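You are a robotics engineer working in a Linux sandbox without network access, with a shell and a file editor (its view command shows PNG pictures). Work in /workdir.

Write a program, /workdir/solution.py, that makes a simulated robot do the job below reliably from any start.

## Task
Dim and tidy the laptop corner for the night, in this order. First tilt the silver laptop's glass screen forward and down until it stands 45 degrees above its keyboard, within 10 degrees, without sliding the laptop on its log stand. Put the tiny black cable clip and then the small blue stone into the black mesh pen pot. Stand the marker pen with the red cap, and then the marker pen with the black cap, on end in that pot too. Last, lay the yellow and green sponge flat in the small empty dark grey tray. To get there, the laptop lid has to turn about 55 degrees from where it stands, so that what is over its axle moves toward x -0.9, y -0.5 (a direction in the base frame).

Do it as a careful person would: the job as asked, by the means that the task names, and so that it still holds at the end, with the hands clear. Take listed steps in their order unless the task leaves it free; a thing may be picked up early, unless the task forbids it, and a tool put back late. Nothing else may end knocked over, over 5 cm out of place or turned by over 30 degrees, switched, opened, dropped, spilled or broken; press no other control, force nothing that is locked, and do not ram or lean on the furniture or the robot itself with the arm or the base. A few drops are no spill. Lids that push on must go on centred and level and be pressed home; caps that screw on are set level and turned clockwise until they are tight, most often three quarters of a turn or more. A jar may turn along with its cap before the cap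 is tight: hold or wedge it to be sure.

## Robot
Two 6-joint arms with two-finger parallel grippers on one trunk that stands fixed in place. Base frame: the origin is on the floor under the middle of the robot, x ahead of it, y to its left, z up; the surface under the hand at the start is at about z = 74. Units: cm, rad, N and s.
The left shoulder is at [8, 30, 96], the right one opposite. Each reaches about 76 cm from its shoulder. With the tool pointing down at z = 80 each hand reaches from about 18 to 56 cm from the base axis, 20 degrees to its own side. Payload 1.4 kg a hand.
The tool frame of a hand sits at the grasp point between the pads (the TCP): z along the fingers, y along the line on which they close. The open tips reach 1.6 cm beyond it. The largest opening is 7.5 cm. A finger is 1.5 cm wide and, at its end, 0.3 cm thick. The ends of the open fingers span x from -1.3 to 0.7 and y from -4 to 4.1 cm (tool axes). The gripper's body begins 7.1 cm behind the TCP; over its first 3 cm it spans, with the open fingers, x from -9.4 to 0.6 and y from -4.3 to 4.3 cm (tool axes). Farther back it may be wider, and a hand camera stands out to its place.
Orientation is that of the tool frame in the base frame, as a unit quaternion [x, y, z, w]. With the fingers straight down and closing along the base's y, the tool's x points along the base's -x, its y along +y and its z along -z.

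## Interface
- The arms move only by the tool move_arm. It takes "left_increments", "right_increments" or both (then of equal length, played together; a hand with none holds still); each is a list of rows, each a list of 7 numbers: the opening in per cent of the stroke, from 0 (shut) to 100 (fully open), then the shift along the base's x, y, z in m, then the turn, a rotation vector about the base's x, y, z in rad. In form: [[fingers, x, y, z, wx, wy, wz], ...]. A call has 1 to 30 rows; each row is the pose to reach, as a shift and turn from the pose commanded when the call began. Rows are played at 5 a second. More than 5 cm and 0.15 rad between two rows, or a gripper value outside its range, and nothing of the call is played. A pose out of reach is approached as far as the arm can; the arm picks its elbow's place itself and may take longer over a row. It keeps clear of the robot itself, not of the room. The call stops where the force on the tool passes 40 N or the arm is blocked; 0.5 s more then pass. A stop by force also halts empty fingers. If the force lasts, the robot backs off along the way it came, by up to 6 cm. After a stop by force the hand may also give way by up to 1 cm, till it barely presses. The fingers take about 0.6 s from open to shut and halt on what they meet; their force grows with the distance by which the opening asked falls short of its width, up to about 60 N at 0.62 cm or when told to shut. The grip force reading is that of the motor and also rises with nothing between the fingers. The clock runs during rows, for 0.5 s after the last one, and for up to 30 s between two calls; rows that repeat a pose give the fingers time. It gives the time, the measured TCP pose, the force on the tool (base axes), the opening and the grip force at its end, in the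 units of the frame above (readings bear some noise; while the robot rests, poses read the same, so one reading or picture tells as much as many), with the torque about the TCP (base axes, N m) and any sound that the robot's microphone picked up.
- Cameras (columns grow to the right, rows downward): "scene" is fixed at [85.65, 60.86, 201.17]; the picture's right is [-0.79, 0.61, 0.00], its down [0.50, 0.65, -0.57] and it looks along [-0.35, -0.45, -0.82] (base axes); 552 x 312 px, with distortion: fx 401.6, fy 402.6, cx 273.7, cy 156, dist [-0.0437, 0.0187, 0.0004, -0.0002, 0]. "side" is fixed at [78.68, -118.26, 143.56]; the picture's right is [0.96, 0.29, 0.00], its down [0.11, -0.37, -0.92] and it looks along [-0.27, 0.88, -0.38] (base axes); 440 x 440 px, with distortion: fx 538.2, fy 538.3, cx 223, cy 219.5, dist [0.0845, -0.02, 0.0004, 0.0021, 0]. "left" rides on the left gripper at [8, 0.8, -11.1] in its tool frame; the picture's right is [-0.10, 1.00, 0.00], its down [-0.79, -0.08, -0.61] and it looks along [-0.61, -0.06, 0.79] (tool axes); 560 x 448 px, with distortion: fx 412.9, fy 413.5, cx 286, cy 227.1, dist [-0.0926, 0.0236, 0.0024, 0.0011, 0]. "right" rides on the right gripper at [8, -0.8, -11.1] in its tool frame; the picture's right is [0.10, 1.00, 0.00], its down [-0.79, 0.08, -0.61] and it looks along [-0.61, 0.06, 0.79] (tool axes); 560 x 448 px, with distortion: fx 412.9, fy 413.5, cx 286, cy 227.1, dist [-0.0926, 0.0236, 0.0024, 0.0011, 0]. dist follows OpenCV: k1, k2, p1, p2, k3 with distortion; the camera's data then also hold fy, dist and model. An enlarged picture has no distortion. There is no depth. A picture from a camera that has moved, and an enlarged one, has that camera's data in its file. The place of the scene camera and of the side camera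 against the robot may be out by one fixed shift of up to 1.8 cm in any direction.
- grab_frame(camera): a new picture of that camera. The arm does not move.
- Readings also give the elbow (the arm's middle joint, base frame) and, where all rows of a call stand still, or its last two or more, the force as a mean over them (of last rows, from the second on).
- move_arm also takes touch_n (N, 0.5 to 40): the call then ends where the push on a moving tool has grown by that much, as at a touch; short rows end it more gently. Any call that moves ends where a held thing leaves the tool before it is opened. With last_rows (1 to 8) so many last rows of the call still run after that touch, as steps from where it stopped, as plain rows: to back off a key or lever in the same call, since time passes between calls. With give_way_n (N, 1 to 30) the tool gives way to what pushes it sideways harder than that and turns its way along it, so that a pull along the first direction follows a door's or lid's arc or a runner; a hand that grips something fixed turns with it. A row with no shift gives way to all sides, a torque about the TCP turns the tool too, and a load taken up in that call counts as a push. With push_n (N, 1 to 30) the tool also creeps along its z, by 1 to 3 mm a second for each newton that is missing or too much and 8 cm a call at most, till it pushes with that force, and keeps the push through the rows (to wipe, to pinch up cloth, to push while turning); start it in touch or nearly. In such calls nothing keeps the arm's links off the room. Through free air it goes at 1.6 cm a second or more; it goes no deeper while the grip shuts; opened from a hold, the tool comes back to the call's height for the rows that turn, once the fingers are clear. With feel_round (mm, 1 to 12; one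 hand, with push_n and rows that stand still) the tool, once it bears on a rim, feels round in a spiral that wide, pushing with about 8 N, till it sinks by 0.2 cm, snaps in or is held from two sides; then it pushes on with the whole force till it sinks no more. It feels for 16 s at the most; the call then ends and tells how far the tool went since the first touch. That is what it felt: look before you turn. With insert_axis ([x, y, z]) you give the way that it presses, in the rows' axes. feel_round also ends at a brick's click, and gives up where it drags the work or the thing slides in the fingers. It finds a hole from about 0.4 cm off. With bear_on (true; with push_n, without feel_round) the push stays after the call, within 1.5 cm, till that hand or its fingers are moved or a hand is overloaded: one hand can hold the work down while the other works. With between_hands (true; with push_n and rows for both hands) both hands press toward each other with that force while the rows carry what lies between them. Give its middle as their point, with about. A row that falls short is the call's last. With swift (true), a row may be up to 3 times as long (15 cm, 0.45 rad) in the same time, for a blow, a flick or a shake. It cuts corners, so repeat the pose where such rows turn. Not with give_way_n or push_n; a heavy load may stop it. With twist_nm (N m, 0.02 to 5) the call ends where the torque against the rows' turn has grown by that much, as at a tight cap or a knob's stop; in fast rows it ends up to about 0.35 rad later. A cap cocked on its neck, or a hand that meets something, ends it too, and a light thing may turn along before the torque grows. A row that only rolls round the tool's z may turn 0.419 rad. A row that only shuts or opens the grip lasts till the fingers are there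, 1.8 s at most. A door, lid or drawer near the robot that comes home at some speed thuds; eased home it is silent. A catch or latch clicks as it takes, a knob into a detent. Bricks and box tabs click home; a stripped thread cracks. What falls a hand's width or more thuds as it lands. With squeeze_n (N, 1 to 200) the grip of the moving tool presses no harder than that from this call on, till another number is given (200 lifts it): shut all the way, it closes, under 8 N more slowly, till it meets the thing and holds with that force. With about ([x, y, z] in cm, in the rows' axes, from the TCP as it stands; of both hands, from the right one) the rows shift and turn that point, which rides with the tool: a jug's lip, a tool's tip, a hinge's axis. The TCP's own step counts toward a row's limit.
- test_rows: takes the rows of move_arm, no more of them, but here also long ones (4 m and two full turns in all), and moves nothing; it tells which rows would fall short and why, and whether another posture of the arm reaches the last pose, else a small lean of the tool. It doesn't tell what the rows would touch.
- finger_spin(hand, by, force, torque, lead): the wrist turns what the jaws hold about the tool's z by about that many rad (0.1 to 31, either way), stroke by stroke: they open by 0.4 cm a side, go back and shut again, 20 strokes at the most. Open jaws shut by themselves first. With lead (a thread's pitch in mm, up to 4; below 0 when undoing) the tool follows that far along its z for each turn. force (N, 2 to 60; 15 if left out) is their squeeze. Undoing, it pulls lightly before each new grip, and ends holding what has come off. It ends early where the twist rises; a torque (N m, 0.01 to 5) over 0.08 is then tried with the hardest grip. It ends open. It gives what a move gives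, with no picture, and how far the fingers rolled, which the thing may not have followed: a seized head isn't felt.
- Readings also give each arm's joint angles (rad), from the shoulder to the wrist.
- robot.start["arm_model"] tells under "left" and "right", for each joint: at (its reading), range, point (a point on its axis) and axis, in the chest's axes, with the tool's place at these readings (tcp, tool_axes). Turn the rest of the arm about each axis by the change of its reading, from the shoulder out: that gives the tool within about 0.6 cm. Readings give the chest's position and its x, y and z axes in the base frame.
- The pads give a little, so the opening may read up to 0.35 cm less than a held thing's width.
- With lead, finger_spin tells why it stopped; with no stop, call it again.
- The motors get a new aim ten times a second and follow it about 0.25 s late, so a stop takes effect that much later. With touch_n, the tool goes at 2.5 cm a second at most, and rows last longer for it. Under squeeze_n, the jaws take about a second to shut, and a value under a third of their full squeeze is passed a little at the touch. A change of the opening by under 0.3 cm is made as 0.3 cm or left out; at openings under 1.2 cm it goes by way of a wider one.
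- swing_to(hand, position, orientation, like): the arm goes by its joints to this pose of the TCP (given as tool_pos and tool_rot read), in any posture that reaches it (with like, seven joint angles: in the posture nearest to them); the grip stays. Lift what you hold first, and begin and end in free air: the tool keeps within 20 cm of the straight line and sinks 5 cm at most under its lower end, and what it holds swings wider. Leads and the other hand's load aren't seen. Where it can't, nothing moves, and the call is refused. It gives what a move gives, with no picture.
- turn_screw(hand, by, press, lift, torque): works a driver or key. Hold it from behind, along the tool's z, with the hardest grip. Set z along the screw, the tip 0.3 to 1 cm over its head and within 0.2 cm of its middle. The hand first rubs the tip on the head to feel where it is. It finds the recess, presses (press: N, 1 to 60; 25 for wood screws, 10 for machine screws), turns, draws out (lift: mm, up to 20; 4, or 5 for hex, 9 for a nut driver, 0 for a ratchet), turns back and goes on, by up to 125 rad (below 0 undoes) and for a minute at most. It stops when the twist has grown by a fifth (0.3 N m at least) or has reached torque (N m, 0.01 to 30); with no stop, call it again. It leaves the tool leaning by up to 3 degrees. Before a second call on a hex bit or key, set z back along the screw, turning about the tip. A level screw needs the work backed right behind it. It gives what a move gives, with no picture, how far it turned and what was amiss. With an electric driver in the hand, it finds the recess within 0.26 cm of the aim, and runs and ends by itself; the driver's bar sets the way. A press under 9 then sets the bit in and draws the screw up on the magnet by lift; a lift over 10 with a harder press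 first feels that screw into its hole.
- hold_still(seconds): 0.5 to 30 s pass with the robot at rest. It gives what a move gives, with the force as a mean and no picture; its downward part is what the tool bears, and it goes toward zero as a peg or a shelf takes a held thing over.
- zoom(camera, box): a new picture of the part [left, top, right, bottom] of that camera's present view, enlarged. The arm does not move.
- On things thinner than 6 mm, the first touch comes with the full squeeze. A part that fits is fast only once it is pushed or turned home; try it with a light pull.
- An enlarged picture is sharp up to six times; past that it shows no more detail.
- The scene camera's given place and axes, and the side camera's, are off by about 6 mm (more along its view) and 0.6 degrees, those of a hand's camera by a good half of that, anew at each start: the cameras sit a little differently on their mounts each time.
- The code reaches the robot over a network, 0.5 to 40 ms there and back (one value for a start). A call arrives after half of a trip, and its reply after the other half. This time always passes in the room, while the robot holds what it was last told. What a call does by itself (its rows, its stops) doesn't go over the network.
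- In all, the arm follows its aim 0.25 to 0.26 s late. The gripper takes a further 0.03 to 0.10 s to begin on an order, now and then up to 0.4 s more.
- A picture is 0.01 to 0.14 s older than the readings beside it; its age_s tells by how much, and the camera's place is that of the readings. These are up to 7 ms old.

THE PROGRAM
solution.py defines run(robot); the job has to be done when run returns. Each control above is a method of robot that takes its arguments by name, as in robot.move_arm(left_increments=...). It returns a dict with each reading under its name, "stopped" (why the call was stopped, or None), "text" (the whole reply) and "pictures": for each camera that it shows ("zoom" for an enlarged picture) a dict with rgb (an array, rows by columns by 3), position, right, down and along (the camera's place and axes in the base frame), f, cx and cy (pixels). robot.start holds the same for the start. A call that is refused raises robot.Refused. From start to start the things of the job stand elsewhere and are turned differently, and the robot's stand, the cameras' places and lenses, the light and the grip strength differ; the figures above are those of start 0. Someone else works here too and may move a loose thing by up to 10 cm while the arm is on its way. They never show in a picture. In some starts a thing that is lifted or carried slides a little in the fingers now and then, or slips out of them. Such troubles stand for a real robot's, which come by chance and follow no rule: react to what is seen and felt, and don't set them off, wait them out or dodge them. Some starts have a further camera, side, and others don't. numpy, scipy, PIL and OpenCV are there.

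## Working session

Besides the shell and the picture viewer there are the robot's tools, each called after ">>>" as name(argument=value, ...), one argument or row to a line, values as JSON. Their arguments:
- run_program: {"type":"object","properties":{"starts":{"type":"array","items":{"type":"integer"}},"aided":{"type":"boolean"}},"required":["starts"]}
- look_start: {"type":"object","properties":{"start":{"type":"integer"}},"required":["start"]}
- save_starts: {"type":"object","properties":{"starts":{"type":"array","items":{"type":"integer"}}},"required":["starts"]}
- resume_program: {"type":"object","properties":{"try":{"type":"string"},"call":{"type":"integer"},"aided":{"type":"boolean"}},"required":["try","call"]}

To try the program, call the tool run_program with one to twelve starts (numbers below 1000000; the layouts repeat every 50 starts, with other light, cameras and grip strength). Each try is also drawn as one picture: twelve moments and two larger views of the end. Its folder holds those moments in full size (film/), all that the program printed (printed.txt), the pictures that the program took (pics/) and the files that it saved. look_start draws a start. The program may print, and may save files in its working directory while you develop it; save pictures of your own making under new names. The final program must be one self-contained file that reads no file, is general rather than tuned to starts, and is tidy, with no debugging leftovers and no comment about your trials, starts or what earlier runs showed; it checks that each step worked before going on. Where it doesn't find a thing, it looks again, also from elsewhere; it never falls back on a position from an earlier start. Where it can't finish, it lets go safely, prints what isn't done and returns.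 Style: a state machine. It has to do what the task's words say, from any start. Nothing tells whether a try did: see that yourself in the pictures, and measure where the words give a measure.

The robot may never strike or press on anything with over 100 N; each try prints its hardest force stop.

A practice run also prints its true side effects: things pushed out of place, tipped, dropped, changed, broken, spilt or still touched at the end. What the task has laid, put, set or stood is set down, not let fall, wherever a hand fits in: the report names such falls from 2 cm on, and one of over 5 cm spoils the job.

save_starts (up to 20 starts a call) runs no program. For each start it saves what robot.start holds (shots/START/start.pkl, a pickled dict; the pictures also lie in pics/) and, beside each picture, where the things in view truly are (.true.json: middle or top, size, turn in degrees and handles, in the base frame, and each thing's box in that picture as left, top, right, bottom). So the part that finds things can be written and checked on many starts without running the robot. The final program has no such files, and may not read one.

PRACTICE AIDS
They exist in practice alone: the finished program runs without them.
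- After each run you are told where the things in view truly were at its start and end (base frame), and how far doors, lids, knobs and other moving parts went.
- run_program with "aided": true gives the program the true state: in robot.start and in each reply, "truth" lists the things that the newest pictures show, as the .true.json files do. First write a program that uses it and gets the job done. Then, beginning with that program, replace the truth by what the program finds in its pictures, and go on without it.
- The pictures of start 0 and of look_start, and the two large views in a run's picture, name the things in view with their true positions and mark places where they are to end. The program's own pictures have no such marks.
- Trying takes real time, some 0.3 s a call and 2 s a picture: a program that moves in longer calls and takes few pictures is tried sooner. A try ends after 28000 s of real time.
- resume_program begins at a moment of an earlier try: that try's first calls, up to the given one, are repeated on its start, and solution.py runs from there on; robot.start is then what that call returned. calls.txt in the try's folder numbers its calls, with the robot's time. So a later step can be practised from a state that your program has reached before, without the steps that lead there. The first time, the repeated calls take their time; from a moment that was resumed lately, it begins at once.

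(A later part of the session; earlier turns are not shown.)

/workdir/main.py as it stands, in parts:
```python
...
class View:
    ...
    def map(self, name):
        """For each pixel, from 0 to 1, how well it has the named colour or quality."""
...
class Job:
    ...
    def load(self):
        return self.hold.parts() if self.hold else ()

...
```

View /workdir/view/a.png

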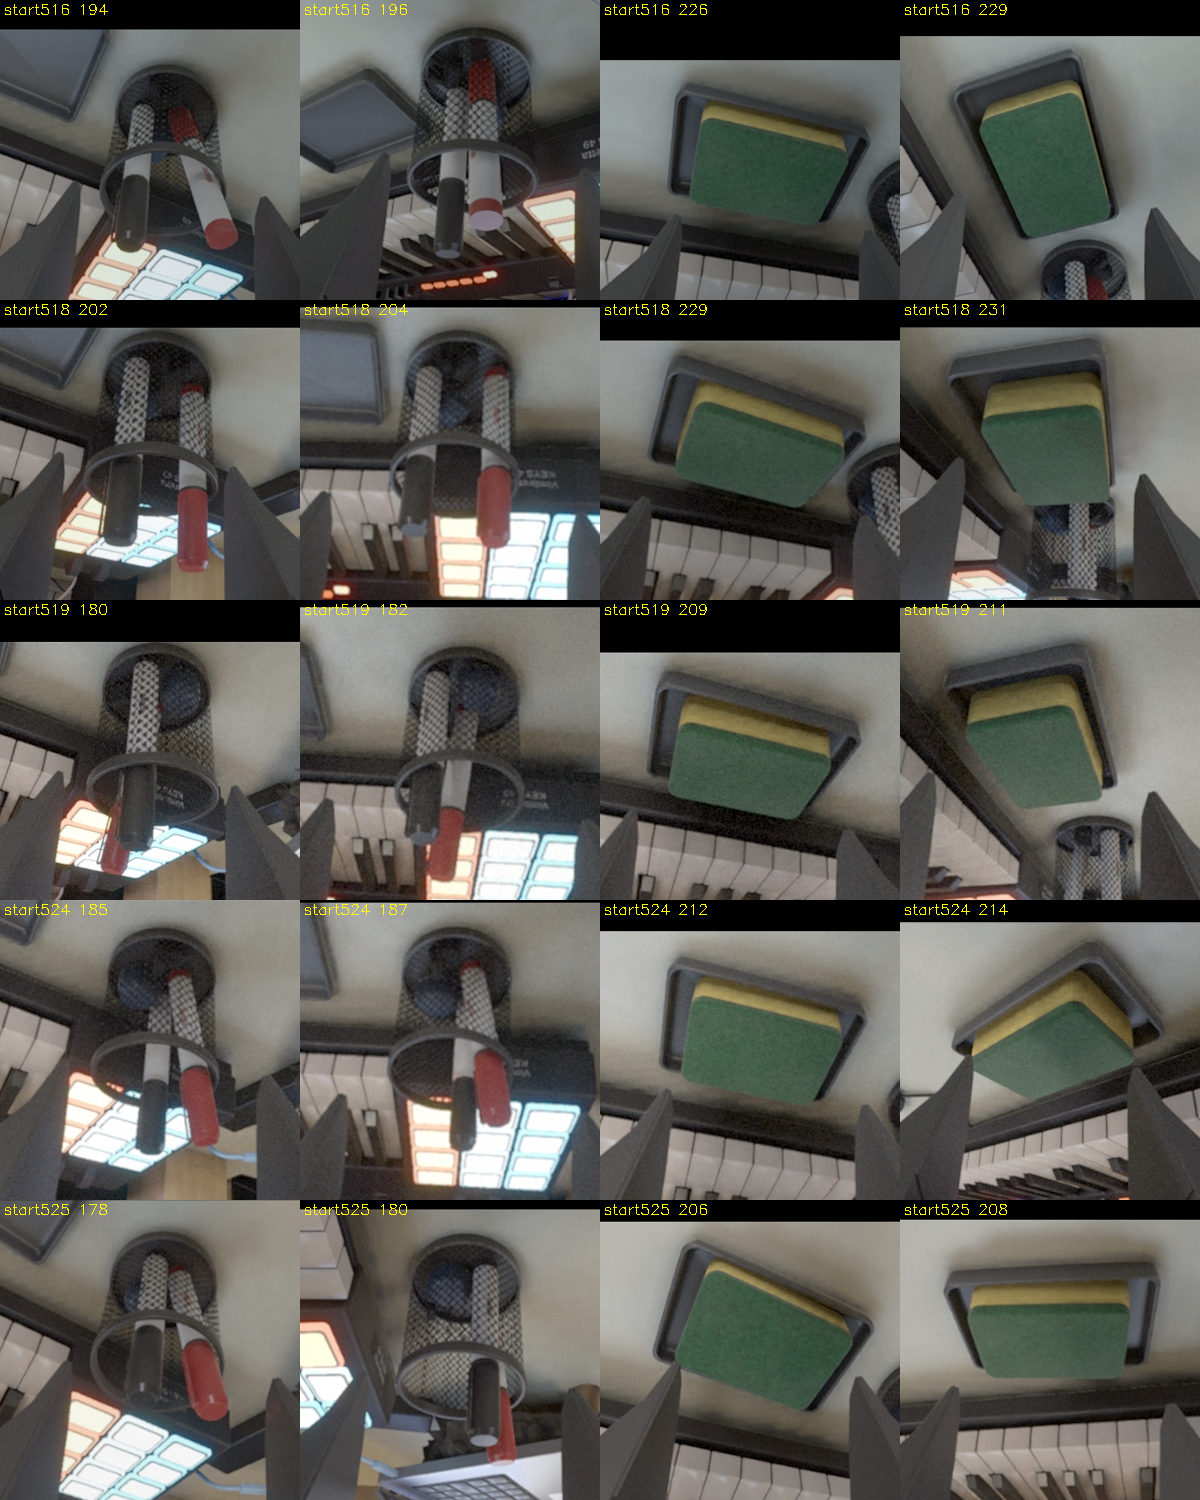

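>>> run_program(
  starts=[526,530,532,535,536],
)

```text
start 526: the program ran to its end; ended at 471 s after 191 calls; force stops 0; side effects: none; picture: runs/069_start526/film.png
truly, at the start (base frame, cm): laptop lid middle [64.0, 27.9, 95.8], turned to 100.1 degrees (shut 0.0, open 125.0); cable clip middle [42.3, -20.1, 75.1], turned 173.0 degrees; pen pot middle [59.1, -12.9, 78.9], turned 122.0 degrees; blue stone middle [39.5, -3.2, 75.2], turned -91.0 degrees; marker pen middle [40.4, -32.0, 74.9], turned -100.0 degrees; pen pot top [59.1, -12.9, 74.4], turned 122.0 degrees; marker pen middle [46.6, -8.2, 74.9], turned -67.0 degrees; sponge middle [35.3, -11.2, 75.6]; parts tray top [55.5, -27.0, 74.3], turned 98.0 degrees; laptop control key middle [44.7, 32.0, 84.2], slid to -0.0 (shut 0.0, open 0.2); laptop function key middle [45.8, 30.1, 84.2], slid to -0.0 (shut 0.0, open 0.2); laptop alt key middle [46.9, 28.2, 84.2], slid to -0.0 (shut 0.0, open 0.2); laptop shift key middle [47.1, 32.1, 84.2], slid to -0.0 (shut 0.0, open 0.2); laptop z key middle [48.8, 29.3, 84.2], slid to -0.0 (shut 0.0, open 0.2); laptop caps key middle [48.5, 34.2, 84.2], slid to -0.0 (shut 0.0, open 0.2); laptop a key middle [49.6, 32.3, 84.2], slid to -0.0 (shut 0.0, open 0.2)
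truly, at the end (base frame, cm): laptop lid middle [55.2, 22.9, 92.5], turned to 43.5 degrees (shut 0.0, open 125.0); cable clip middle [57.6, -14.2, 75.5], turned -165.0 degrees; pen pot middle [59.4, -13.2, 78.9], turned 125.0 degrees; blue stone middle [61.3, -12.8, 75.6], turned -91.0 degrees; marker pen middle [58.8, -11.2, 81.2], turned 109.0 degrees; pen pot top [59.4, -13.2, 74.4], turned 125.0 degrees; marker pen middle [59.9, -15.0, 81.1], turned 21.0 degrees; sponge middle [55.8, -27.6, 76.0]; parts tray top [55.5, -27.0, 74.3], turned 98.0 degrees; laptop shift key middle [47.1, 32.1, 84.2], slid to -0.0 (shut 0.0, open 0.2); computer mouse middle [46.5, -53.1, 76.1], turned -92.0 degrees; computer mouse scroll wheel middle [49.2, -52.9, 76.7], turned to -0.0 degrees (shut 0.0, open 360.0); parts tray middle [55.5, -27.0, 74.8], turned 98.0 degrees; charging pad middle [56.2, -45.0, 74.5], turned -90.0 degrees; laptop space key middle [50.7, 21.6, 84.2], slid to -0.0 (shut 0.0, open 0.2); laptop g key middle [53.9, 24.7, 84.2], slid to -0.0 (shut 0.0, open 0.2)
truly, parts that move: laptop lid turns from 0 (shut) to 125 (open) degrees: 100.1 at the start, 43.5 to 100.1 on the way, 43.5 at the end; laptop control key slides from 0 (shut) to 2 (open) mm: -0 at the start, -0 to -0 on the way, -0 at the end; laptop function key slides from 0 (shut) to 2 (open) mm: -0 at the start, -0 to -0 on the way, -0 at the end; laptop alt key slides from 0 (shut) to 2 (open) mm: -0 at the start, -0 to -0 on the way, -0 at the end; laptop shift key slides from 0 (shut) to 2 (open) mm: -0 at the start, -0 to -0 on the way, -0 at the end; laptop z key slides from 0 (shut) to 2 (open) mm: -0 at the start, -0 to -0 on the way, -0 at the end; laptop caps key slides from 0 (shut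) to 2 (open) mm: -0 at the start, -0 to -0 on the way, -0 at the end; laptop a key slides from 0 (shut) to 2 (open) mm: -0 at the start, -0 to -0 on the way, -0 at the end
The screen stands at 44 degrees.
Done: tilt the laptop's screen to 45 degrees.
Setback in APPROACH: the cable clip is not where it was
Done: put the cable clip into the pot.
Done: put the blue stone into the pot.
Done: stand the marker with the red cap in the pot.
Done: stand the marker with the black cap in the pot.
Done: lay the sponge in the tray.

start 530: the program ran to its end; ended at 484 s after 203 calls; force stops 0; side effects: none; picture: runs/069_start530/film.png
truly, at the start (base frame, cm): laptop lid middle [64.0, 22.9, 95.8], turned to 100.1 degrees (shut 0.0, open 125.0); cable clip middle [39.9, -25.8, 75.1], turned 143.0 degrees; pen pot middle [59.4, -13.8, 78.9], turned 12.0 degrees; blue stone middle [44.5, -8.1, 75.2], turned -97.0 degrees; marker pen middle [43.0, -35.2, 74.9], turned 7.0 degrees; pen pot top [59.4, -13.8, 74.4], turned 12.0 degrees; marker pen middle [51.0, -15.0, 74.9], turned -90.0 degrees; sponge middle [35.5, -14.6, 75.6]; parts tray top [60.3, -34.4, 74.3], turned 78.0 degrees; laptop control key middle [44.7, 27.0, 84.2], slid to -0.0 (shut 0.0, open 0.2); laptop function key middle [45.8, 25.1, 84.2], slid to -0.0 (shut 0.0, open 0.2); laptop shift key middle [47.1, 27.1, 84.2], slid to -0.0 (shut 0.0, open 0.2); laptop caps key middle [48.5, 29.2, 84.2], slid to -0.0 (shut 0.0, open 0.2); laptop alt key middle [46.9, 23.2, 84.2], slid to -0.0 (shut 0.0, open 0.2); laptop a key middle [49.6, 27.3, 84.2], slid to -0.0 (shut 0.0, open 0.2); laptop tab key middle [50.3, 30.2, 84.2], slid to -0.0 (shut 0.0, open 0.2)
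truly, at the end (base frame, cm): laptop lid middle [55.3, 17.9, 92.6], turned to 44.5 degrees (shut 0.0, open 125.0); cable clip middle [62.4, -13.8, 75.5], turned -76.0 degrees; pen pot middle [60.2, -13.2, 78.9], turned 10.0 degrees; blue stone middle [58.4, -14.4, 75.6], turned -26.0 degrees; marker pen middle [60.7, -11.1, 82.1], turned 109.0 degrees; pen pot top [60.2, -13.2, 74.4], turned 10.0 degrees; marker pen middle [58.6, -11.5, 81.2], turned 128.0 degrees; sponge middle [60.1, -34.5, 76.0]; parts tray top [60.3, -34.4, 74.3], turned 78.0 degrees; laptop shift key middle [47.1, 27.1, 84.2], slid to -0.0 (shut 0.0, open 0.2); computer mouse middle [46.5, -58.1, 76.1], turned -92.0 degrees; computer mouse scroll wheel middle [49.2, -57.9, 76.7], turned to -0.0 degrees (shut 0.0, open 360.0); charging pad middle [56.2, -50.0, 74.5], turned -90.0 degrees; parts tray middle [60.3, -34.4, 74.8], turned 78.0 degrees; laptop space key middle [50.7, 16.6, 84.2], slid to -0.0 (shut 0.0, open 0.2)
truly, parts that move: laptop lid turns from 0 (shut) to 125 (open) degrees: 100.1 at the start, 44.5 to 100.1 on the way, 44.5 at the end; laptop control key slides from 0 (shut) to 2 (open) mm: -0 at the start, -0 to -0 on the way, -0 at the end; laptop function key slides from 0 (shut) to 2 (open) mm: -0 at the start, -0 to -0 on the way, -0 at the end; laptop shift key slides from 0 (shut) to 2 (open) mm: -0 at the start, -0 to -0 on the way, -0 at the end; laptop caps key slides from 0 (shut) to 2 (open) mm: -0 at the start, -0 to -0 on the way, -0 at the end; laptop alt key slides from 0 (shut) to 2 (open) mm: -0 at the start, -0 to -0 on the way, -0 at the end; laptop a key slides from 0 (shut) to 2 (open) mm: -0 at the start, -0 to -0 on the way, -0 at the end; laptop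 tab key slides from 0 (shut) to 2 (open) mm: -0 at the start, -0 to -0 on the way, -0 at the end
The screen stands at 45 degrees.
Done: tilt the laptop's screen to 45 degrees.
Setback in APPROACH: the cable clip is not where it was
Done: put the cable clip into the pot.
Done: put the blue stone into the pot.
Done: stand the marker with the red cap in the pot.
Done: stand the marker with the black cap in the pot.
Setback in LAY: the sponge did not get into the tray
Done: lay the sponge in the tray.

start 532: the program ran to its end; ended at 540 s after 215 calls; force stops 0; side effects: none; picture: runs/069_start532/film.png
truly, at the start (base frame, cm): laptop lid middle [59.0, 27.9, 95.8], turned to 100.1 degrees (shut 0.0, open 125.0); cable clip middle [28.9, -30.8, 75.1], turned -18.0 degrees; pen pot middle [56.8, -10.4, 78.9], turned -83.0 degrees; blue stone middle [41.6, -2.8, 75.2], turned -178.0 degrees; marker pen middle [44.7, -36.8, 74.9], turned -12.0 degrees; pen pot top [56.8, -10.4, 74.4], turned -83.0 degrees; marker pen middle [43.3, -11.2, 74.9], turned 43.0 degrees; sponge middle [29.8, -10.7, 75.6]; parts tray top [49.4, -26.0, 74.3], turned -98.0 degrees; laptop function key middle [40.8, 30.1, 84.2], slid to -0.0 (shut 0.0, open 0.2); laptop control key middle [39.7, 32.0, 84.2], slid to -0.0 (shut 0.0, open 0.2); laptop shift key middle [42.1, 32.1, 84.2], slid to -0.0 (shut 0.0, open 0.2); laptop alt key middle [41.9, 28.2, 84.2], slid to -0.0 (shut 0.0, open 0.2); laptop z key middle [43.8, 29.3, 84.2], slid to -0.0 (shut 0.0, open 0.2); laptop a key middle [44.6, 32.3, 84.2], slid to -0.0 (shut 0.0, open 0.2); laptop caps key middle [43.5, 34.2, 84.2], slid to -0.0 (shut 0.0, open 0.2)
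truly, at the end (base frame, cm): laptop lid middle [50.5, 23.0, 92.8], turned to 46.0 degrees (shut 0.0, open 125.0); cable clip middle [54.5, -10.5, 75.5], turned 90.0 degrees; pen pot middle [57.1, -10.4, 78.9], turned -83.0 degrees; blue stone middle [58.6, -9.7, 75.8], turned -31.0 degrees; marker pen middle [57.0, -11.8, 81.1], turned 36.0 degrees; pen pot top [57.1, -10.4, 74.4], turned -83.0 degrees; marker pen middle [56.2, -9.0, 81.1], turned -16.0 degrees; sponge middle [49.2, -25.9, 76.0]; parts tray top [49.4, -26.0, 74.3], turned -98.0 degrees; laptop shift key middle [42.1, 32.1, 84.2], slid to -0.0 (shut 0.0, open 0.2); computer mouse middle [41.5, -53.1, 76.1], turned -92.0 degrees; computer mouse scroll wheel middle [44.2, -52.9, 76.7], turned to -0.0 degrees (shut 0.0, open 360.0); parts tray middle [49.4, -26.0, 74.8], turned -98.0 degrees; charging pad middle [51.2, -45.0, 74.5], turned -90.0 degrees; laptop space key middle [45.7, 21.6, 84.2], slid to -0.0 (shut 0.0, open 0.2); laptop middle [47.9, 19.5, 83.5], turned -60.0 degrees
truly, parts that move: laptop lid turns from 0 (shut) to 125 (open) degrees: 100.1 at the start, 46 to 100.1 on the way, 46 at the end; laptop function key slides from 0 (shut) to 2 (open) mm: -0 at the start, -0 to -0 on the way, -0 at the end; laptop control key slides from 0 (shut) to 2 (open) mm: -0 at the start, -0 to -0 on the way, -0 at the end; laptop shift key slides from 0 (shut) to 2 (open) mm: -0 at the start, -0 to -0 on the way, -0 at the end; laptop alt key slides from 0 (shut) to 2 (open) mm: -0 at the start, -0 to -0 on the way, -0 at the end; laptop z key slides from 0 (shut) to 2 (open) mm: -0 at the start, -0 to -0 on the way, -0 at the end; laptop a key slides from 0 (shut) to 2 (open) mm: -0 at the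 start, -0 to -0 on the way, -0 at the end; laptop caps key slides from 0 (shut) to 2 (open) mm: -0 at the start, -0 to -0 on the way, -0 at the end
The screen stands at 46 degrees.
Done: tilt the laptop's screen to 45 degrees.
Setback in APPROACH: the cable clip is not where it was
Done: put the cable clip into the pot.
Done: put the blue stone into the pot.
Done: stand the marker with the red cap in the pot.
Done: stand the marker with the black cap in the pot.
Done: lay the sponge in the tray.

start 535: the program ran to its end; ended at 463 s after 176 calls; force stops 0; side effects: none; picture: runs/069_start535/film.png
truly, at the start (base frame, cm): laptop lid middle [59.0, 22.9, 95.8], turned to 100.1 degrees (shut 0.0, open 125.0); cable clip middle [41.2, -14.3, 75.1], turned 73.0 degrees; pen pot middle [55.1, -14.6, 78.9], turned 78.0 degrees; blue stone middle [35.2, -8.5, 75.2], turned 3.0 degrees; marker pen middle [34.3, -41.6, 74.9], turned -89.0 degrees; pen pot top [55.1, -14.6, 74.4], turned 78.0 degrees; marker pen middle [47.2, -14.2, 74.9], turned 86.0 degrees; sponge middle [38.8, -23.6, 75.6]; parts tray top [54.0, -31.1, 74.3], turned 44.0 degrees; laptop control key middle [39.7, 27.0, 84.2], slid to -0.0 (shut 0.0, open 0.2); laptop shift key middle [42.1, 27.1, 84.2], slid to -0.0 (shut 0.0, open 0.2); laptop caps key middle [43.5, 29.2, 84.2], slid to -0.0 (shut 0.0, open 0.2); laptop function key middle [40.8, 25.1, 84.2], slid to -0.0 (shut 0.0, open 0.2); laptop a key middle [44.6, 27.3, 84.2], slid to -0.0 (shut 0.0, open 0.2); laptop tab key middle [45.3, 30.2, 84.2], slid to -0.0 (shut 0.0, open 0.2); laptop q key middle [46.4, 28.3, 84.2], slid to -0.0 (shut 0.0, open 0.2)
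truly, at the end (base frame, cm): laptop lid middle [50.5, 18.0, 92.8], turned to 46.0 degrees (shut 0.0, open 125.0); cable clip middle [53.5, -14.5, 75.5], turned -132.0 degrees; pen pot middle [55.5, -14.0, 78.9], turned 77.0 degrees; blue stone middle [57.7, -13.9, 75.6], turned 69.0 degrees; marker pen middle [56.0, -11.9, 81.3], turned -135.0 degrees; pen pot top [55.5, -14.0, 74.4], turned 77.0 degrees; marker pen middle [54.8, -15.6, 81.1], turned 13.0 degrees; sponge middle [53.9, -31.1, 76.0]; parts tray top [54.0, -31.1, 74.3], turned 44.0 degrees; laptop caps key middle [43.5, 29.2, 84.2], slid to -0.0 (shut 0.0, open 0.2); laptop shift key middle [42.1, 27.1, 84.2], slid to -0.0 (shut 0.0, open 0.2); laptop tab key middle [45.3, 30.2, 84.2], slid to -0.0 (shut 0.0, open 0.2); laptop function key middle [40.8, 25.1, 84.2], slid to -0.0 (shut 0.0, open 0.2); laptop escape key middle [47.2, 31.3, 84.2], slid to -0.0 (shut 0.0, open 0.2); laptop a key middle [44.5, 27.3, 84.2], slid to -0.0 (shut 0.0, open 0.2); laptop q key middle [46.4, 28.3, 84.2], slid to -0.0 (shut 0.0, open 0.2)
truly, parts that move: laptop lid turns from 0 (shut) to 125 (open) degrees: 100.1 at the start, 46 to 100.1 on the way, 46 at the end; laptop control key slides from 0 (shut) to 2 (open) mm: -0 at the start, -0 to -0 on the way, -0 at the end; laptop shift key slides from 0 (shut) to 2 (open) mm: -0 at the start, -0 to -0 on the way, -0 at the end; laptop caps key slides from 0 (shut) to 2 (open) mm: -0 at the start, -0 to -0 on the way, -0 at the end; laptop function key slides from 0 (shut) to 2 (open) mm: -0 at the start, -0 to -0 on the way, -0 at the end; laptop a key slides from 0 (shut) to 2 (open) mm: -0 at the start, -0 to -0 on the way, -0 at the end; laptop tab key slides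 from 0 (shut) to 2 (open) mm: -0 at the start, -0 to -0 on the way, -0 at the end; laptop q key slides from 0 (shut) to 2 (open) mm: -0 at the start, -0 to -0 on the way, -0 at the end
The screen stands at 46 degrees.
Done: tilt the laptop's screen to 45 degrees.
Done: put the cable clip into the pot.
Done: put the blue stone into the pot.
Done: stand the marker with the red cap in the pot.
Done: stand the marker with the black cap in the pot.
Done: lay the sponge in the tray.

start 536: the program ran to its end; ended at 536 s after 214 calls; force stops 0; side effects: none; picture: runs/069_start536/film.png
truly, at the start (base frame, cm): laptop lid middle [59.0, 22.9, 95.8], turned to 100.1 degrees (shut 0.0, open 125.0); cable clip middle [41.2, -21.2, 75.1], turned 171.0 degrees; pen pot middle [57.2, -14.5, 78.9], turned -6.0 degrees; blue stone middle [41.5, -15.4, 75.2], turned -129.0 degrees; marker pen middle [38.8, -35.1, 74.9], turned -65.0 degrees; pen pot top [57.2, -14.5, 74.4], turned -6.0 degrees; marker pen middle [47.0, -15.8, 74.9], turned -95.0 degrees; sponge middle [29.9, -15.8, 75.6]; parts tray top [56.3, -29.4, 74.3], turned 79.0 degrees; laptop control key middle [39.7, 27.0, 84.2], slid to -0.0 (shut 0.0, open 0.2); laptop shift key middle [42.1, 27.1, 84.2], slid to -0.0 (shut 0.0, open 0.2); laptop caps key middle [43.5, 29.2, 84.2], slid to -0.0 (shut 0.0, open 0.2); laptop function key middle [40.8, 25.1, 84.2], slid to -0.0 (shut 0.0, open 0.2); laptop a key middle [44.6, 27.3, 84.2], slid to -0.0 (shut 0.0, open 0.2); laptop tab key middle [45.3, 30.2, 84.2], slid to -0.0 (shut 0.0, open 0.2); laptop q key middle [46.4, 28.3, 84.2], slid to -0.0 (shut 0.0, open 0.2)
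truly, at the end (base frame, cm): laptop lid middle [50.5, 18.0, 92.8], turned to 45.7 degrees (shut 0.0, open 125.0); cable clip middle [59.3, -12.2, 75.2], turned -159.0 degrees; pen pot middle [58.6, -14.4, 78.9], turned -4.0 degrees; blue stone middle [56.9, -14.0, 75.8], turned 11.0 degrees; marker pen middle [59.6, -14.6, 81.1], turned 12.0 degrees; pen pot top [58.6, -14.4, 74.4], turned -4.0 degrees; marker pen middle [57.0, -16.1, 81.2], turned -179.0 degrees; sponge middle [55.7, -29.7, 76.0]; parts tray top [56.3, -29.4, 74.3], turned 79.0 degrees; laptop control key middle [39.7, 27.0, 84.2], slid to -0.0 (shut 0.0, open 0.2); laptop shift key middle [42.1, 27.1, 84.2], slid to -0.0 (shut 0.0, open 0.2); laptop alt key middle [41.9, 23.2, 84.2], slid to -0.0 (shut 0.0, open 0.2); computer mouse middle [41.5, -58.1, 76.1], turned -92.0 degrees; computer mouse scroll wheel middle [44.2, -57.9, 76.7], turned to -0.0 degrees (shut 0.0, open 360.0); laptop w key middle [47.5, 26.4, 84.2], slid to -0.0 (shut 0.0, open 0.2); laptop x key middle [44.9, 22.4, 84.2], slid to -0.0 (shut 0.0, open 0.2)
truly, parts that move: laptop lid turns from 0 (shut) to 125 (open) degrees: 100.1 at the start, 45.7 to 100.1 on the way, 45.7 at the end; laptop control key slides from 0 (shut) to 2 (open) mm: -0 at the start, -0 to -0 on the way, -0 at the end; laptop shift key slides from 0 (shut) to 2 (open) mm: -0 at the start, -0 to -0 on the way, -0 at the end; laptop caps key slides from 0 (shut) to 2 (open) mm: -0 at the start, -0 to -0 on the way, -0 at the end; laptop function key slides from 0 (shut) to 2 (open) mm: -0 at the start, -0 to -0 on the way, -0 at the end; laptop a key slides from 0 (shut) to 2 (open) mm: -0 at the start, -0 to -0 on the way, -0 at the end; laptop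 tab key slides from 0 (shut) to 2 (open) mm: -0 at the start, -0 to -0 on the way, -0 at the end; laptop q key slides from 0 (shut) to 2 (open) mm: -0 at the start, -0 to -0 on the way, -0 at the end
The screen stands at 46 degrees.
Done: tilt the laptop's screen to 45 degrees.
Done: put the cable clip into the pot.
Done: put the blue stone into the pot.
Done: stand the marker with the red cap in the pot.
Setback in GRASP: the fingers missed the marker with the black cap
Setback in APPROACH: the marker with the black cap is not where it was
Done: stand the marker with the black cap in the pot.
Done: lay the sponge in the tray.
```

```bash
cd /workdir/dev && python3 t116.py 069_start526:59.4,-13.2:55.5,-27 069_start530:60.2,-13.2:60.3,-34.4 069_start532:57.1,-10.4:49.4,-26 069_start535:55.5,-14:54,-31.1 069_start536:58.6,-14.4:56.3,-29.4; ls ../runs/069_start530; cat t116.py
```

```text
calls.txt
film
film.png
pics
printed.txt
solution.py
import sys,json,glob,cv2,numpy as np
# run:potx,poty:trayx,trayy ...
rows=[]
for a in sys.argv[1:]:
    run,pot,tray=a.split(':'); pot=np.array([*map(float,pot.split(',')),81.]); tray=np.array([*map(float,tray.split(',')),76.])
    fs=sorted(glob.glob(f'/workdir/runs/{run}/pics/*_right.png'),key=lambda f:int(f.split('/')[-1].split('_')[0]))
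    def crop(f,p,half):
        c=json.load(open(f[:-3]+'json')); d=p-np.array(c['position']); z=d@c['along']
        u,v=c['cx']+c['f']*(d@c['right'])/z,c['cy']+c['f']*(d@c['down'])/z; r=c['f']*half/z
        im=cv2.imread(f); s=150/r
        o=cv2.warpAffine(im,np.array([[s,0,150-s*u],[0,s,150-s*v]]),(300,300),flags=cv2.INTER_CUBIC)
        o=(255*(o/255.)**.65).astype(np.uint8); cv2.putText(o,run[4:]+' '+f.split('/')[-1][:3],(3,14),0,.5,(0,255,255)); return o
    rows.append(np.hstack([crop(fs[-8],pot,10),crop(fs[-7],pot,10),crop(fs[-2],tray,10),crop(fs[-1],tray,10)]))
cv2.imwrite('/workdir/view/a.png',np.vstack(rows))
```

View /workdir/view/a.png

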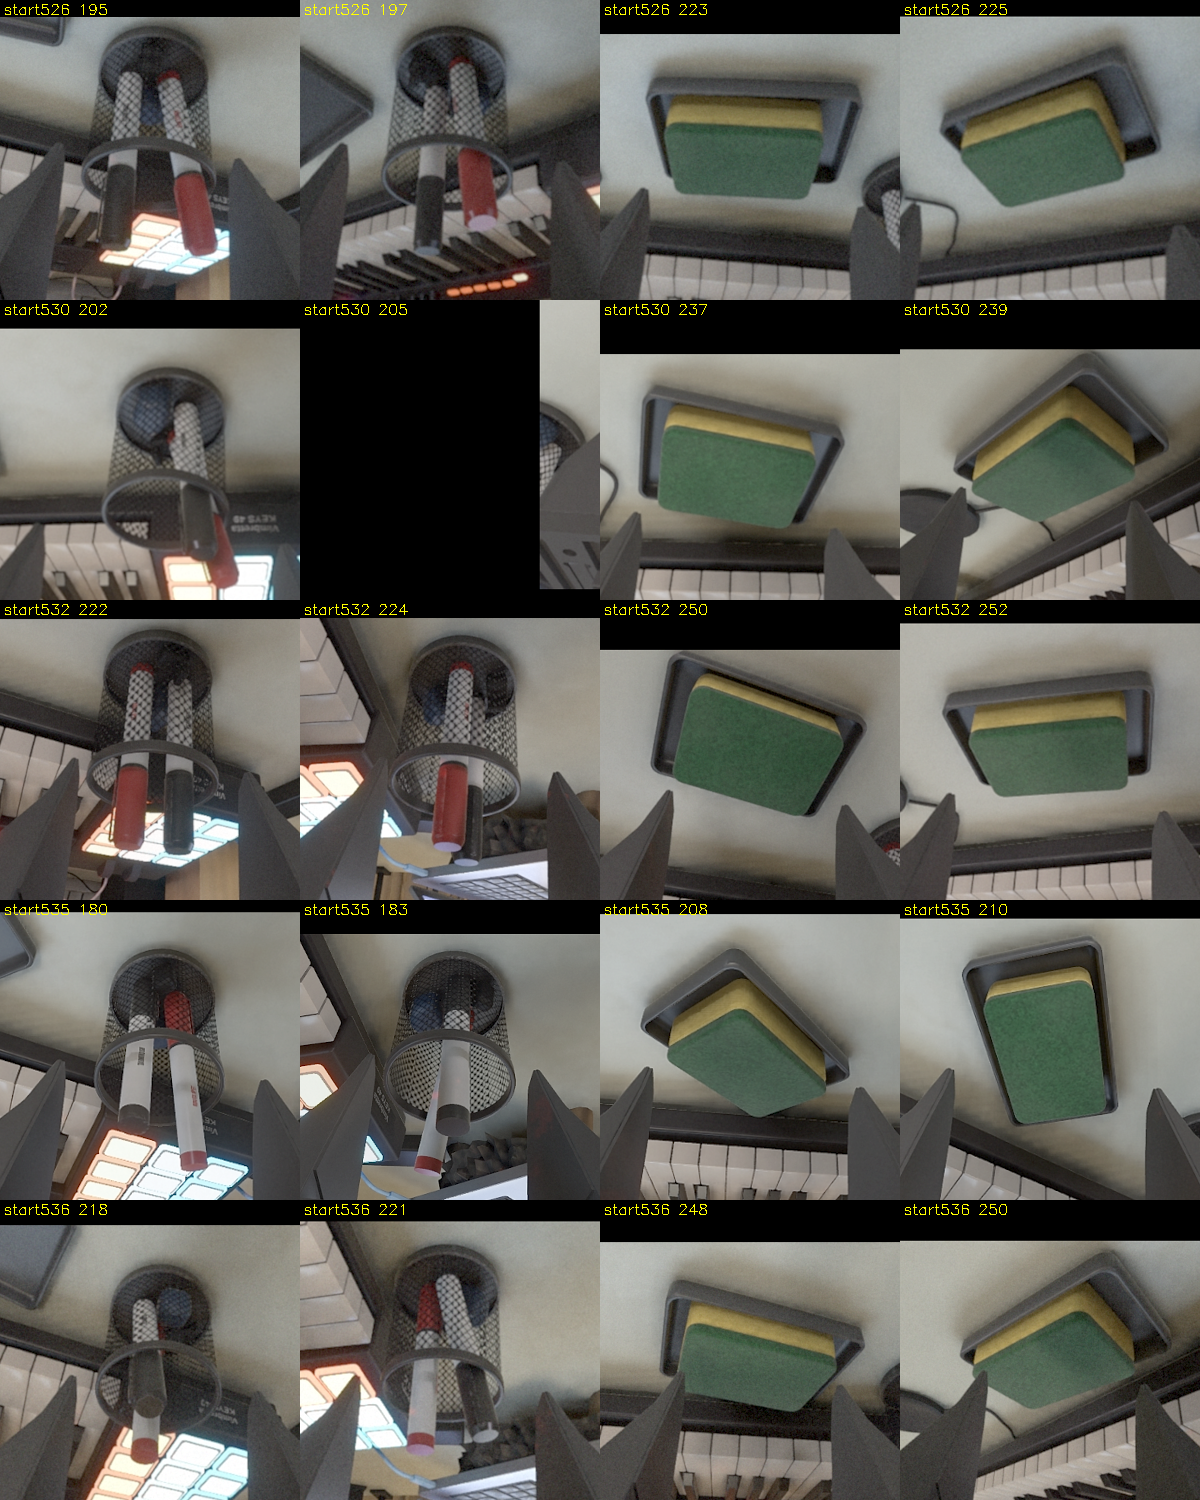

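```bash
cd /workdir/dev && cat > t119.py <<'E'
import sys,json,glob,cv2,numpy as np
run,pot,a,b=sys.argv[1:5]; pot=np.array([*map(float,pot.split(',')),81.])
fs=sorted(glob.glob(f'/workdir/runs/{run}/pics/*_right.png')+glob.glob(f'/workdir/runs/{run}/pics/*_left.png'),key=lambda f:int(f.split('/')[-1].split('_')[0]))
out=[]
for f in fs:
    n=int(f.split('/')[-1].split('_')[0])
    if not int(a)<=n<=int(b): continue
    c=json.load(open(f[:-3]+'json')); d=pot-np.array(c['position']); z=d@c['along']
    if z<3: continue
    u,v=c['cx']+c['f']*(d@c['right'])/z,c['cy']+c['f']*(d@c['down'])/z; r=c['f']*9.5/z
    if not (40<u<520 and 40<v<410): continue
    s=200/r
    o=cv2.warpAffine(cv2.imread(f),np.array([[-s,0,200+s*u],[0,-s,200+s*v]]),(400,400),flags=cv2.INTER_CUBIC)
    o=(255*(o/255.)**.55).astype(np.uint8); cv2.putText(o,f.split('/')[-1][:-4],(3,14),0,.5,(0,255,255)); out.append(o)
while len(out)%3: out.append(out[0]*0)
cv2.imwrite('/workdir/view/a.png',np.vstack([np.hstack(out[i:i+3]) for i in range(0,len(out),3)])); print(len(out))
E
python3 t119.py 069_start530 60.2,-13.2 150 204
```

```text
9
```

View /workdir/view/a.png

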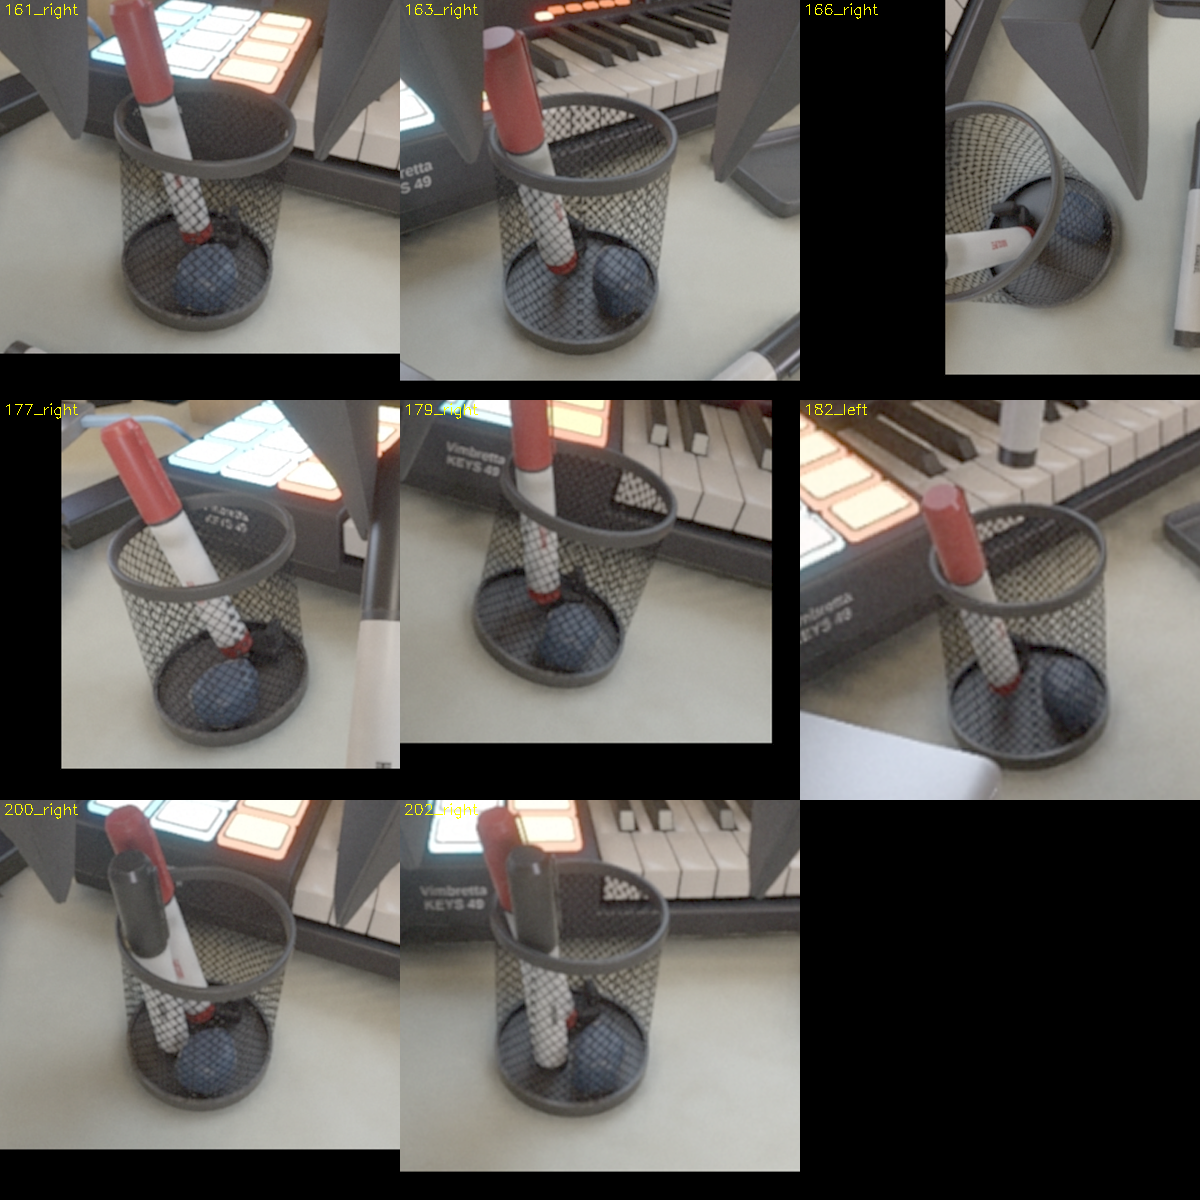

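```bash
cd /workdir/dev && cat off.py | head -70; sed -n 1,400p ../src/p5_plans.py | grep -n "def "
```

```text
import sys,pickle,time,json; sys.path[:0]=['/workdir','/workdir/dev']
from main import *
import main
from e2 import things
np.set_printoptions(precision=2,suppress=True,linewidth=170)
class R: pass
NAMES={CLIP:'cable clip',STONE:'blue stone',RED_MARKER:'marker pen',BLACK_MARKER:'marker pen',SPONGE:'sponge',TRAY:'parts tray',POT:'pen pot'}
def true_things(truth):
    T=things(truth); o={}
    for K in DESK_KINDS:
        tt=[t for t in T if t[0]==NAMES[K]]
        if tt: t=tt[-1] if K is BLACK_MARKER else tt[0]; o[K]=Thing(K,(*t[1],DESK,t[2],0))
    for t in truth:
        if t['name']=='laptop lid': o[LID]=Thing(LID,(*t['pivot'],np.radians(210),np.radians(t['now'])))
    return o
def load(d):
    L=pickle.load(open(f'/workdir/runs/{d}/log.pkl','rb')); rb=R(); rb.start=L[0]['r']; return L,{s:Arm(rb,s) for s in('right','left')}
def views(L,arms):
    for o in L[1:]:
        if o['name']=='move_arm':
            for a in arms.values(): a.read(o['r'])
        if o['name']=='grab_frame' and o['args']['camera'] in arms:
            s=o['args']['camera']; yield View(arms[s],o['r']['pictures'][s])
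def draw(v,ths,label=''):
    im=np.clip(v.rgb[:,:,::-1]*1.3,0,255).astype(np.uint8); im[v.hidden>0]//=2
    for t in ths:
        for p in [x.points for x in t.kind.parts]: cv2.polylines(im,[(hull(v.project(apply(t.pose,p)))*16).astype(np.int32)],True,(0,255,255),1,cv2.LINE_AA,4)
    cv2.putText(im,label,(5,440),0,.8,(0,255,255)); return im
def sheet(ims,n=4,f=.75,name='a'):
    ims=[cv2.resize(i,None,fx=f,fy=f,interpolation=cv2.INTER_AREA) for i in ims]; ims+=[ims[0]*0]*(-len(ims)%n)
    cv2.imwrite(f'/workdir/view/{name}.png',np.vstack([np.hstack(ims[i:i+n]) for i in range(0,len(ims),n)]))
def crop(v,t,half,size=280,reach=4,gain=1.6):
    u=v.project(t.state[:3]+[0,0,t.kind.size[2]/2]); h=half*413/np.linalg.norm(t.state[:3]-v.camera[:3,3]); k=size/2/h
    M=np.array([[k,0,size/2-k*u[0]],[0,k,size/2-k*u[1]]]); im=np.clip(v.rgb[:,:,::-1]*gain,0,255).astype(np.uint8); im[v.hidden>0]//=2
    im=cv2.warpAffine(im,M,(size,size),flags=cv2.INTER_CUBIC); f=lambda p:p@M[:,:2].T+M[:,2]
    for p in [x.points for x in t.kind.parts]: cv2.polylines(im,[(hull(f(v.project(apply(t.pose,p))))*16).astype(np.int32)],True,(0,255,255),1,cv2.LINE_AA,4)
    for p in f(v.outline(t,reach).pixels): cv2.circle(im,tuple(p.round().astype(int).tolist()),2,(0,0,255),-1)
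    c=v.colours(t); cv2.putText(im,f'{match(t,[v]):.2f} c{c.mean() if len(c) else 0:.2f}',(3,14),0,.5,(255,0,255)); return im
def calibrated(d,n=8):
    """views calibrated on the true things"""
    L,arms=load(d); T=true_things(L[0]['r']['truth']); S=Scene(list(arms.values())); g=views(L,arms); V=[next(g) for _ in range(n)]
    S.survey(V)
    for t in T.values(): t.leeway=np.array([.05,.05,.03,.01,1e-3])
    for it in range(3):
        for v in V:
            v.outlines={}; v.reset()
            for K in DESK_KINDS:
                s=refine(T[K].copy(),[v],(10,6,4),NEARBY)
                if match(s,[v])>.45: v.outlines[T[K]]=v.outline(s,3)
        S.adjust()
    return S,T,V

def shot_truth(st):
    import glob
    best=[]
    for f in sorted(glob.glob(f'/workdir/shots/{st}/pics/*.true.json')):
        for t in json.load(open(f))['things']:
            key=(t['name'],str(t.get('centre',t.get('top'))))
            if key not in [k for k,_ in best]: best.append((key,t))
    sc=json.load(open(f'/workdir/shots/{st}/pics/000_scene.true.json'))['things']
    keys=[(t['name'],str(t.get('centre',t.get('top')))) for t in sc]
    return sc+[t for k,t in best if k not in keys]
KINDS={k.name:k for k in (*DESK_KINDS,LID)}
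class Log:
    def __init__(s,d):
        s.L=pickle.load(open(f'/workdir/runs/{d}/log.pkl','rb')); s.rb=R(); s.rb.start=s.L[0]['r']
        if 'origin' in s.L[0]: s.rb.start=pickle.load(open(f'/workdir/runs/{d}/start.pkl','rb')); s.base=s.L[0]['origin'][1]
    def frames(s): return [i for i,o in enumerate(s.L) if 'ctx' in o]
    def state(s,i): return [n for o in s.L[:i] for n in o.get('states',[])][-1] if i else ''
    def hold(s,i):
19:    def __post_init__(self):
27:    def parts(self):
30:    def ends(self):
34:    def spheres(self):
42:def find_held(view, tool, hold):
57:def resting(kind, pose):
73:def best_of(plans):
77:def outside(excess):
85:    def __init__(self, scene, arm, hold=None, ignore=(), hollow_tray=False):
109:    def distances(self, points):
121:    def clearance(self, joints, width, landing=False):
132:    def gap(self, poses, width, landing=False):
143:    def raised(self, joints, height, width):
153:    def route(self, goal, width):
157:        def margin(path):
176:    def distrust(self, pose):
181:    def bearing(self, point):
185:def share_in_view(arm, pose, hidden, points):
190:def viewpoints(room, thing, width, load=(), like=None):
215:def watchpoints(room, tool, hold):
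240:def pinch(spot, heading, tilt, lean, depth, opening):
247:def grasps(room, thing):
279:def plan_lowering(room, hold):
296:def floor_room(scene, spots):
304:def landings(scene, bearing):
317:def beside_marker(scene, way):
324:def ways_in(scene, spot):
337:def ways_up(scene, spot, bearing):
349:def standing_pose(hold, heading, foot, lean):
357:def clearest(room, hold, heading, ways, steps):
372:def plan_standing(scene, room, hold):
395:def plan_aside(scene, room, hold, plan):
```

```bash
cd /workdir && sed -n '/^def standing_pose/,/^def plan_setting_down/p' src/p5_plans.py
```

```text
def standing_pose(hold, heading, foot, lean):
    """The pose that holds a marker with its foot at a place and its head in a direction from there."""
    ends = hold.ends()
    axis = (ends[1] - ends[0]) / (2 * MARKER_END)
    pose = pointing(heading, np.arctan2(-axis[0], -axis[2]))
    return placed(turn(*np.cross(pose[:3, :3] @ axis, lean / np.linalg.norm(lean))) @ pose, foot, ends[0])


def clearest(room, hold, heading, ways, steps):
    """The best of these ways, with its score, on which the opened hand is clear at the given steps. A way loses
    where the shut fingers would brush the other marker at its end."""
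    best = (-np.inf, None)
    for score, way in ways:
        if score + 1.5 < best[0]:
            break
        poses = [standing_pose(hold, heading, room.pot.state[:3] + way[step][0], way[step][1]) for step in steps]
        gap = room.gap(poses, hold.width + MARKER_PLAY, landing=True)
        if gap > 0.25:
            score += 2 * min(gap, 1.0) + 4 * min(room.gap(poses[:1], hold.width, landing=True) - 0.3, 0)
            best = max(best, (score, way), key=lambda option: option[0])
    return best


def plan_standing(scene, room, hold):
    """The way on which a marker goes to a free spot of the pot's floor and is set upright there."""
    middle = room.pot.state[:3]
    bearing = room.bearing(middle)
    options = []
    for spot, score in landings(scene, bearing):
        inward, upward = (sorted(ways, key=lambda way: -way[0])[:16]
                          for ways in (ways_in(scene, spot), ways_up(scene, spot, bearing)))
        options += [(score - 0.5 * abs(turned), inward, upward, bearing + turned)
                    for turned in (0, -0.35, 0.35, -0.7, 0.7)]
    best = None
    for score, inward, upward, heading in sorted(options, key=lambda o: -(o[0] + o[1][0][0] + o[2][0][0]))[:60]:
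        if best and best.score > score + inward[0][0] + upward[0][0] + 3.2:
            break
        up_score, way_up = clearest(room, hold, heading, upward, (-1, 0))
        in_score, way_in = clearest(room, hold, heading, inward if way_up else (), (-1, 0, -5, -3))
        if way_in:
            pose = standing_pose(hold, heading, middle + way_in[-1][0], way_in[-1][1])
            score += in_score + up_score - room.distrust(pose)
            best = best_of((best, Plan(score, pose, hold.width + MARKER_PLAY, None, heading, way_in, way_up)))
    return best


def plan_aside(scene, room, hold, plan):
    """The plan by which a marker's foot that is held up on its way down steps to a freer spot close by, or None."""
    middle, (foot, lean) = room.pot.state[:3], plan.way_in[-1]
    spots = np.r_[ring(2.7, 48, POT_FLOOR), ring(2.0, 24, POT_FLOOR)]
    free = np.where(np.linalg.norm(spots - foot, axis=1) < 1.8, floor_room(scene, spots), -np.inf)
    spot = spots[free.argmax()]
    way = [(foot + 3.2 * UP, lean)] + [(spot + height * UP, lean + foot - spot) for height in (3.2, 1.3, 0)]
    upward = sorted(ways_up(scene, spot, room.bearing(middle)), key=lambda way: -way[0])
    way_up = clearest(room, hold, plan.heading, upward, (-1, 0))[1]
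    gap = room.gap([standing_pose(hold, plan.heading, middle + spot, way[-1][1])], hold.width, landing=True)
    return replace(plan, way_in=way, way_up=way_up) if free.max() > -0.3 and gap > 0 and way_up else None


def plan_laying(room, hold, tray):
    """The pose that lays the sponge in the tray. Where the arm must lean to reach it, the near edge lands first."""
    near = np.sign(apply(invert(tray.pose), room.arm.base)[1])
    edge = near * SPONGE.size[1] / 2
    plans = []
    for turned, lean, along in product((0, np.pi), (0, 0.1, 0.2, 0.3, 0.4), (0, -0.7, 0.7)):
        rest = shift(along, edge - 0.6 * near * lean, TRAY_FLOOR) @ turn(x=-near * lean) @ shift(y=-edge)
        pose = tray.pose @ rest @ turn(z=turned) @ invert(hold.pose)
        gap = room.gap([pose, shift(z=HOVER) @ pose], STROKE, landing=True)
        if gap > 0.3:
            plans.append(Plan(min(gap, 1.5) - 6 * lean - 0.7 * abs(along) - room.distrust(pose), pose, STROKE))
    return best_of(plans)


def plan_nudging(room, sponge, tray):
    """The two poses between which the shut fingers, pressed a little into the sponge's top, draw it into the tray."""
    tips = np.array([sponge.state[:3], tray.state[:3] + TRAY_FLOOR * UP]) + (SPONGE.size[2] - 0.4) * UP
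    for tilt, turned in product((0.15, 0.3, 0.45, 0.6), (0, -0.4, 0.4)):
        poses = [placed(pointing(room.bearing(tray.state) + turned, tilt), tip, (0, 0, TIP)) for tip in tips]
        if room.gap(poses + [shift(z=HOVER) @ pose for pose in poses], 0) > 1:
            return poses
    raise Cornered("the sponge can't be reached")


def plan_placing(scene, arm, hold):
    """The pose that takes a held thing to where it belongs, or None."""
    if hold.kind is SPONGE:
        return plan_laying(Room(scene, arm, hold, (SPONGE, TRAY)), hold, scene.things[TRAY])
    room = Room(scene, arm, hold, (hold.kind,))
    if hold.kind in MARKERS:
        return plan_standing(scene, room, hold) if hold.foot else None
    return plan_lowering(room, hold)


def plan_grasp(scene, arm, thing):
    """The best way to take a thing, and whether the thing can then be placed without taking it anew."""
    under = [kind for kind in (TRAY, SPONGE) if kind in scene.things and scene.things[kind].covers(thing.state[:3], 0)]
    in_tray = thing.cue and thing.kind is not SPONGE
    options = grasps(Room(scene, arm, ignore=(thing.kind, *under), hollow_tray=in_tray), thing)
    if thing.kind in (CLIP, STONE) or not options:
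        return next(iter(options), None), True
    firsts = {}
    for option in options:
        firsts.setdefault(tuple(np.round(option.hold.pose[[0, 0, 2], [3, 0, 0]] * [0.5, 1, 10])), option)
    pairs = ((option, plan_placing(scene, arm, option.hold)) for option in firsts.values())
    placeable = (replace(option, score=option.score + placing.score) for option, placing in pairs if placing)
    direct = best_of(islice(placeable, 5))
    return (direct, True) if direct else (options[0], False)


def plan_setting_down(room, hold, count=12):
```

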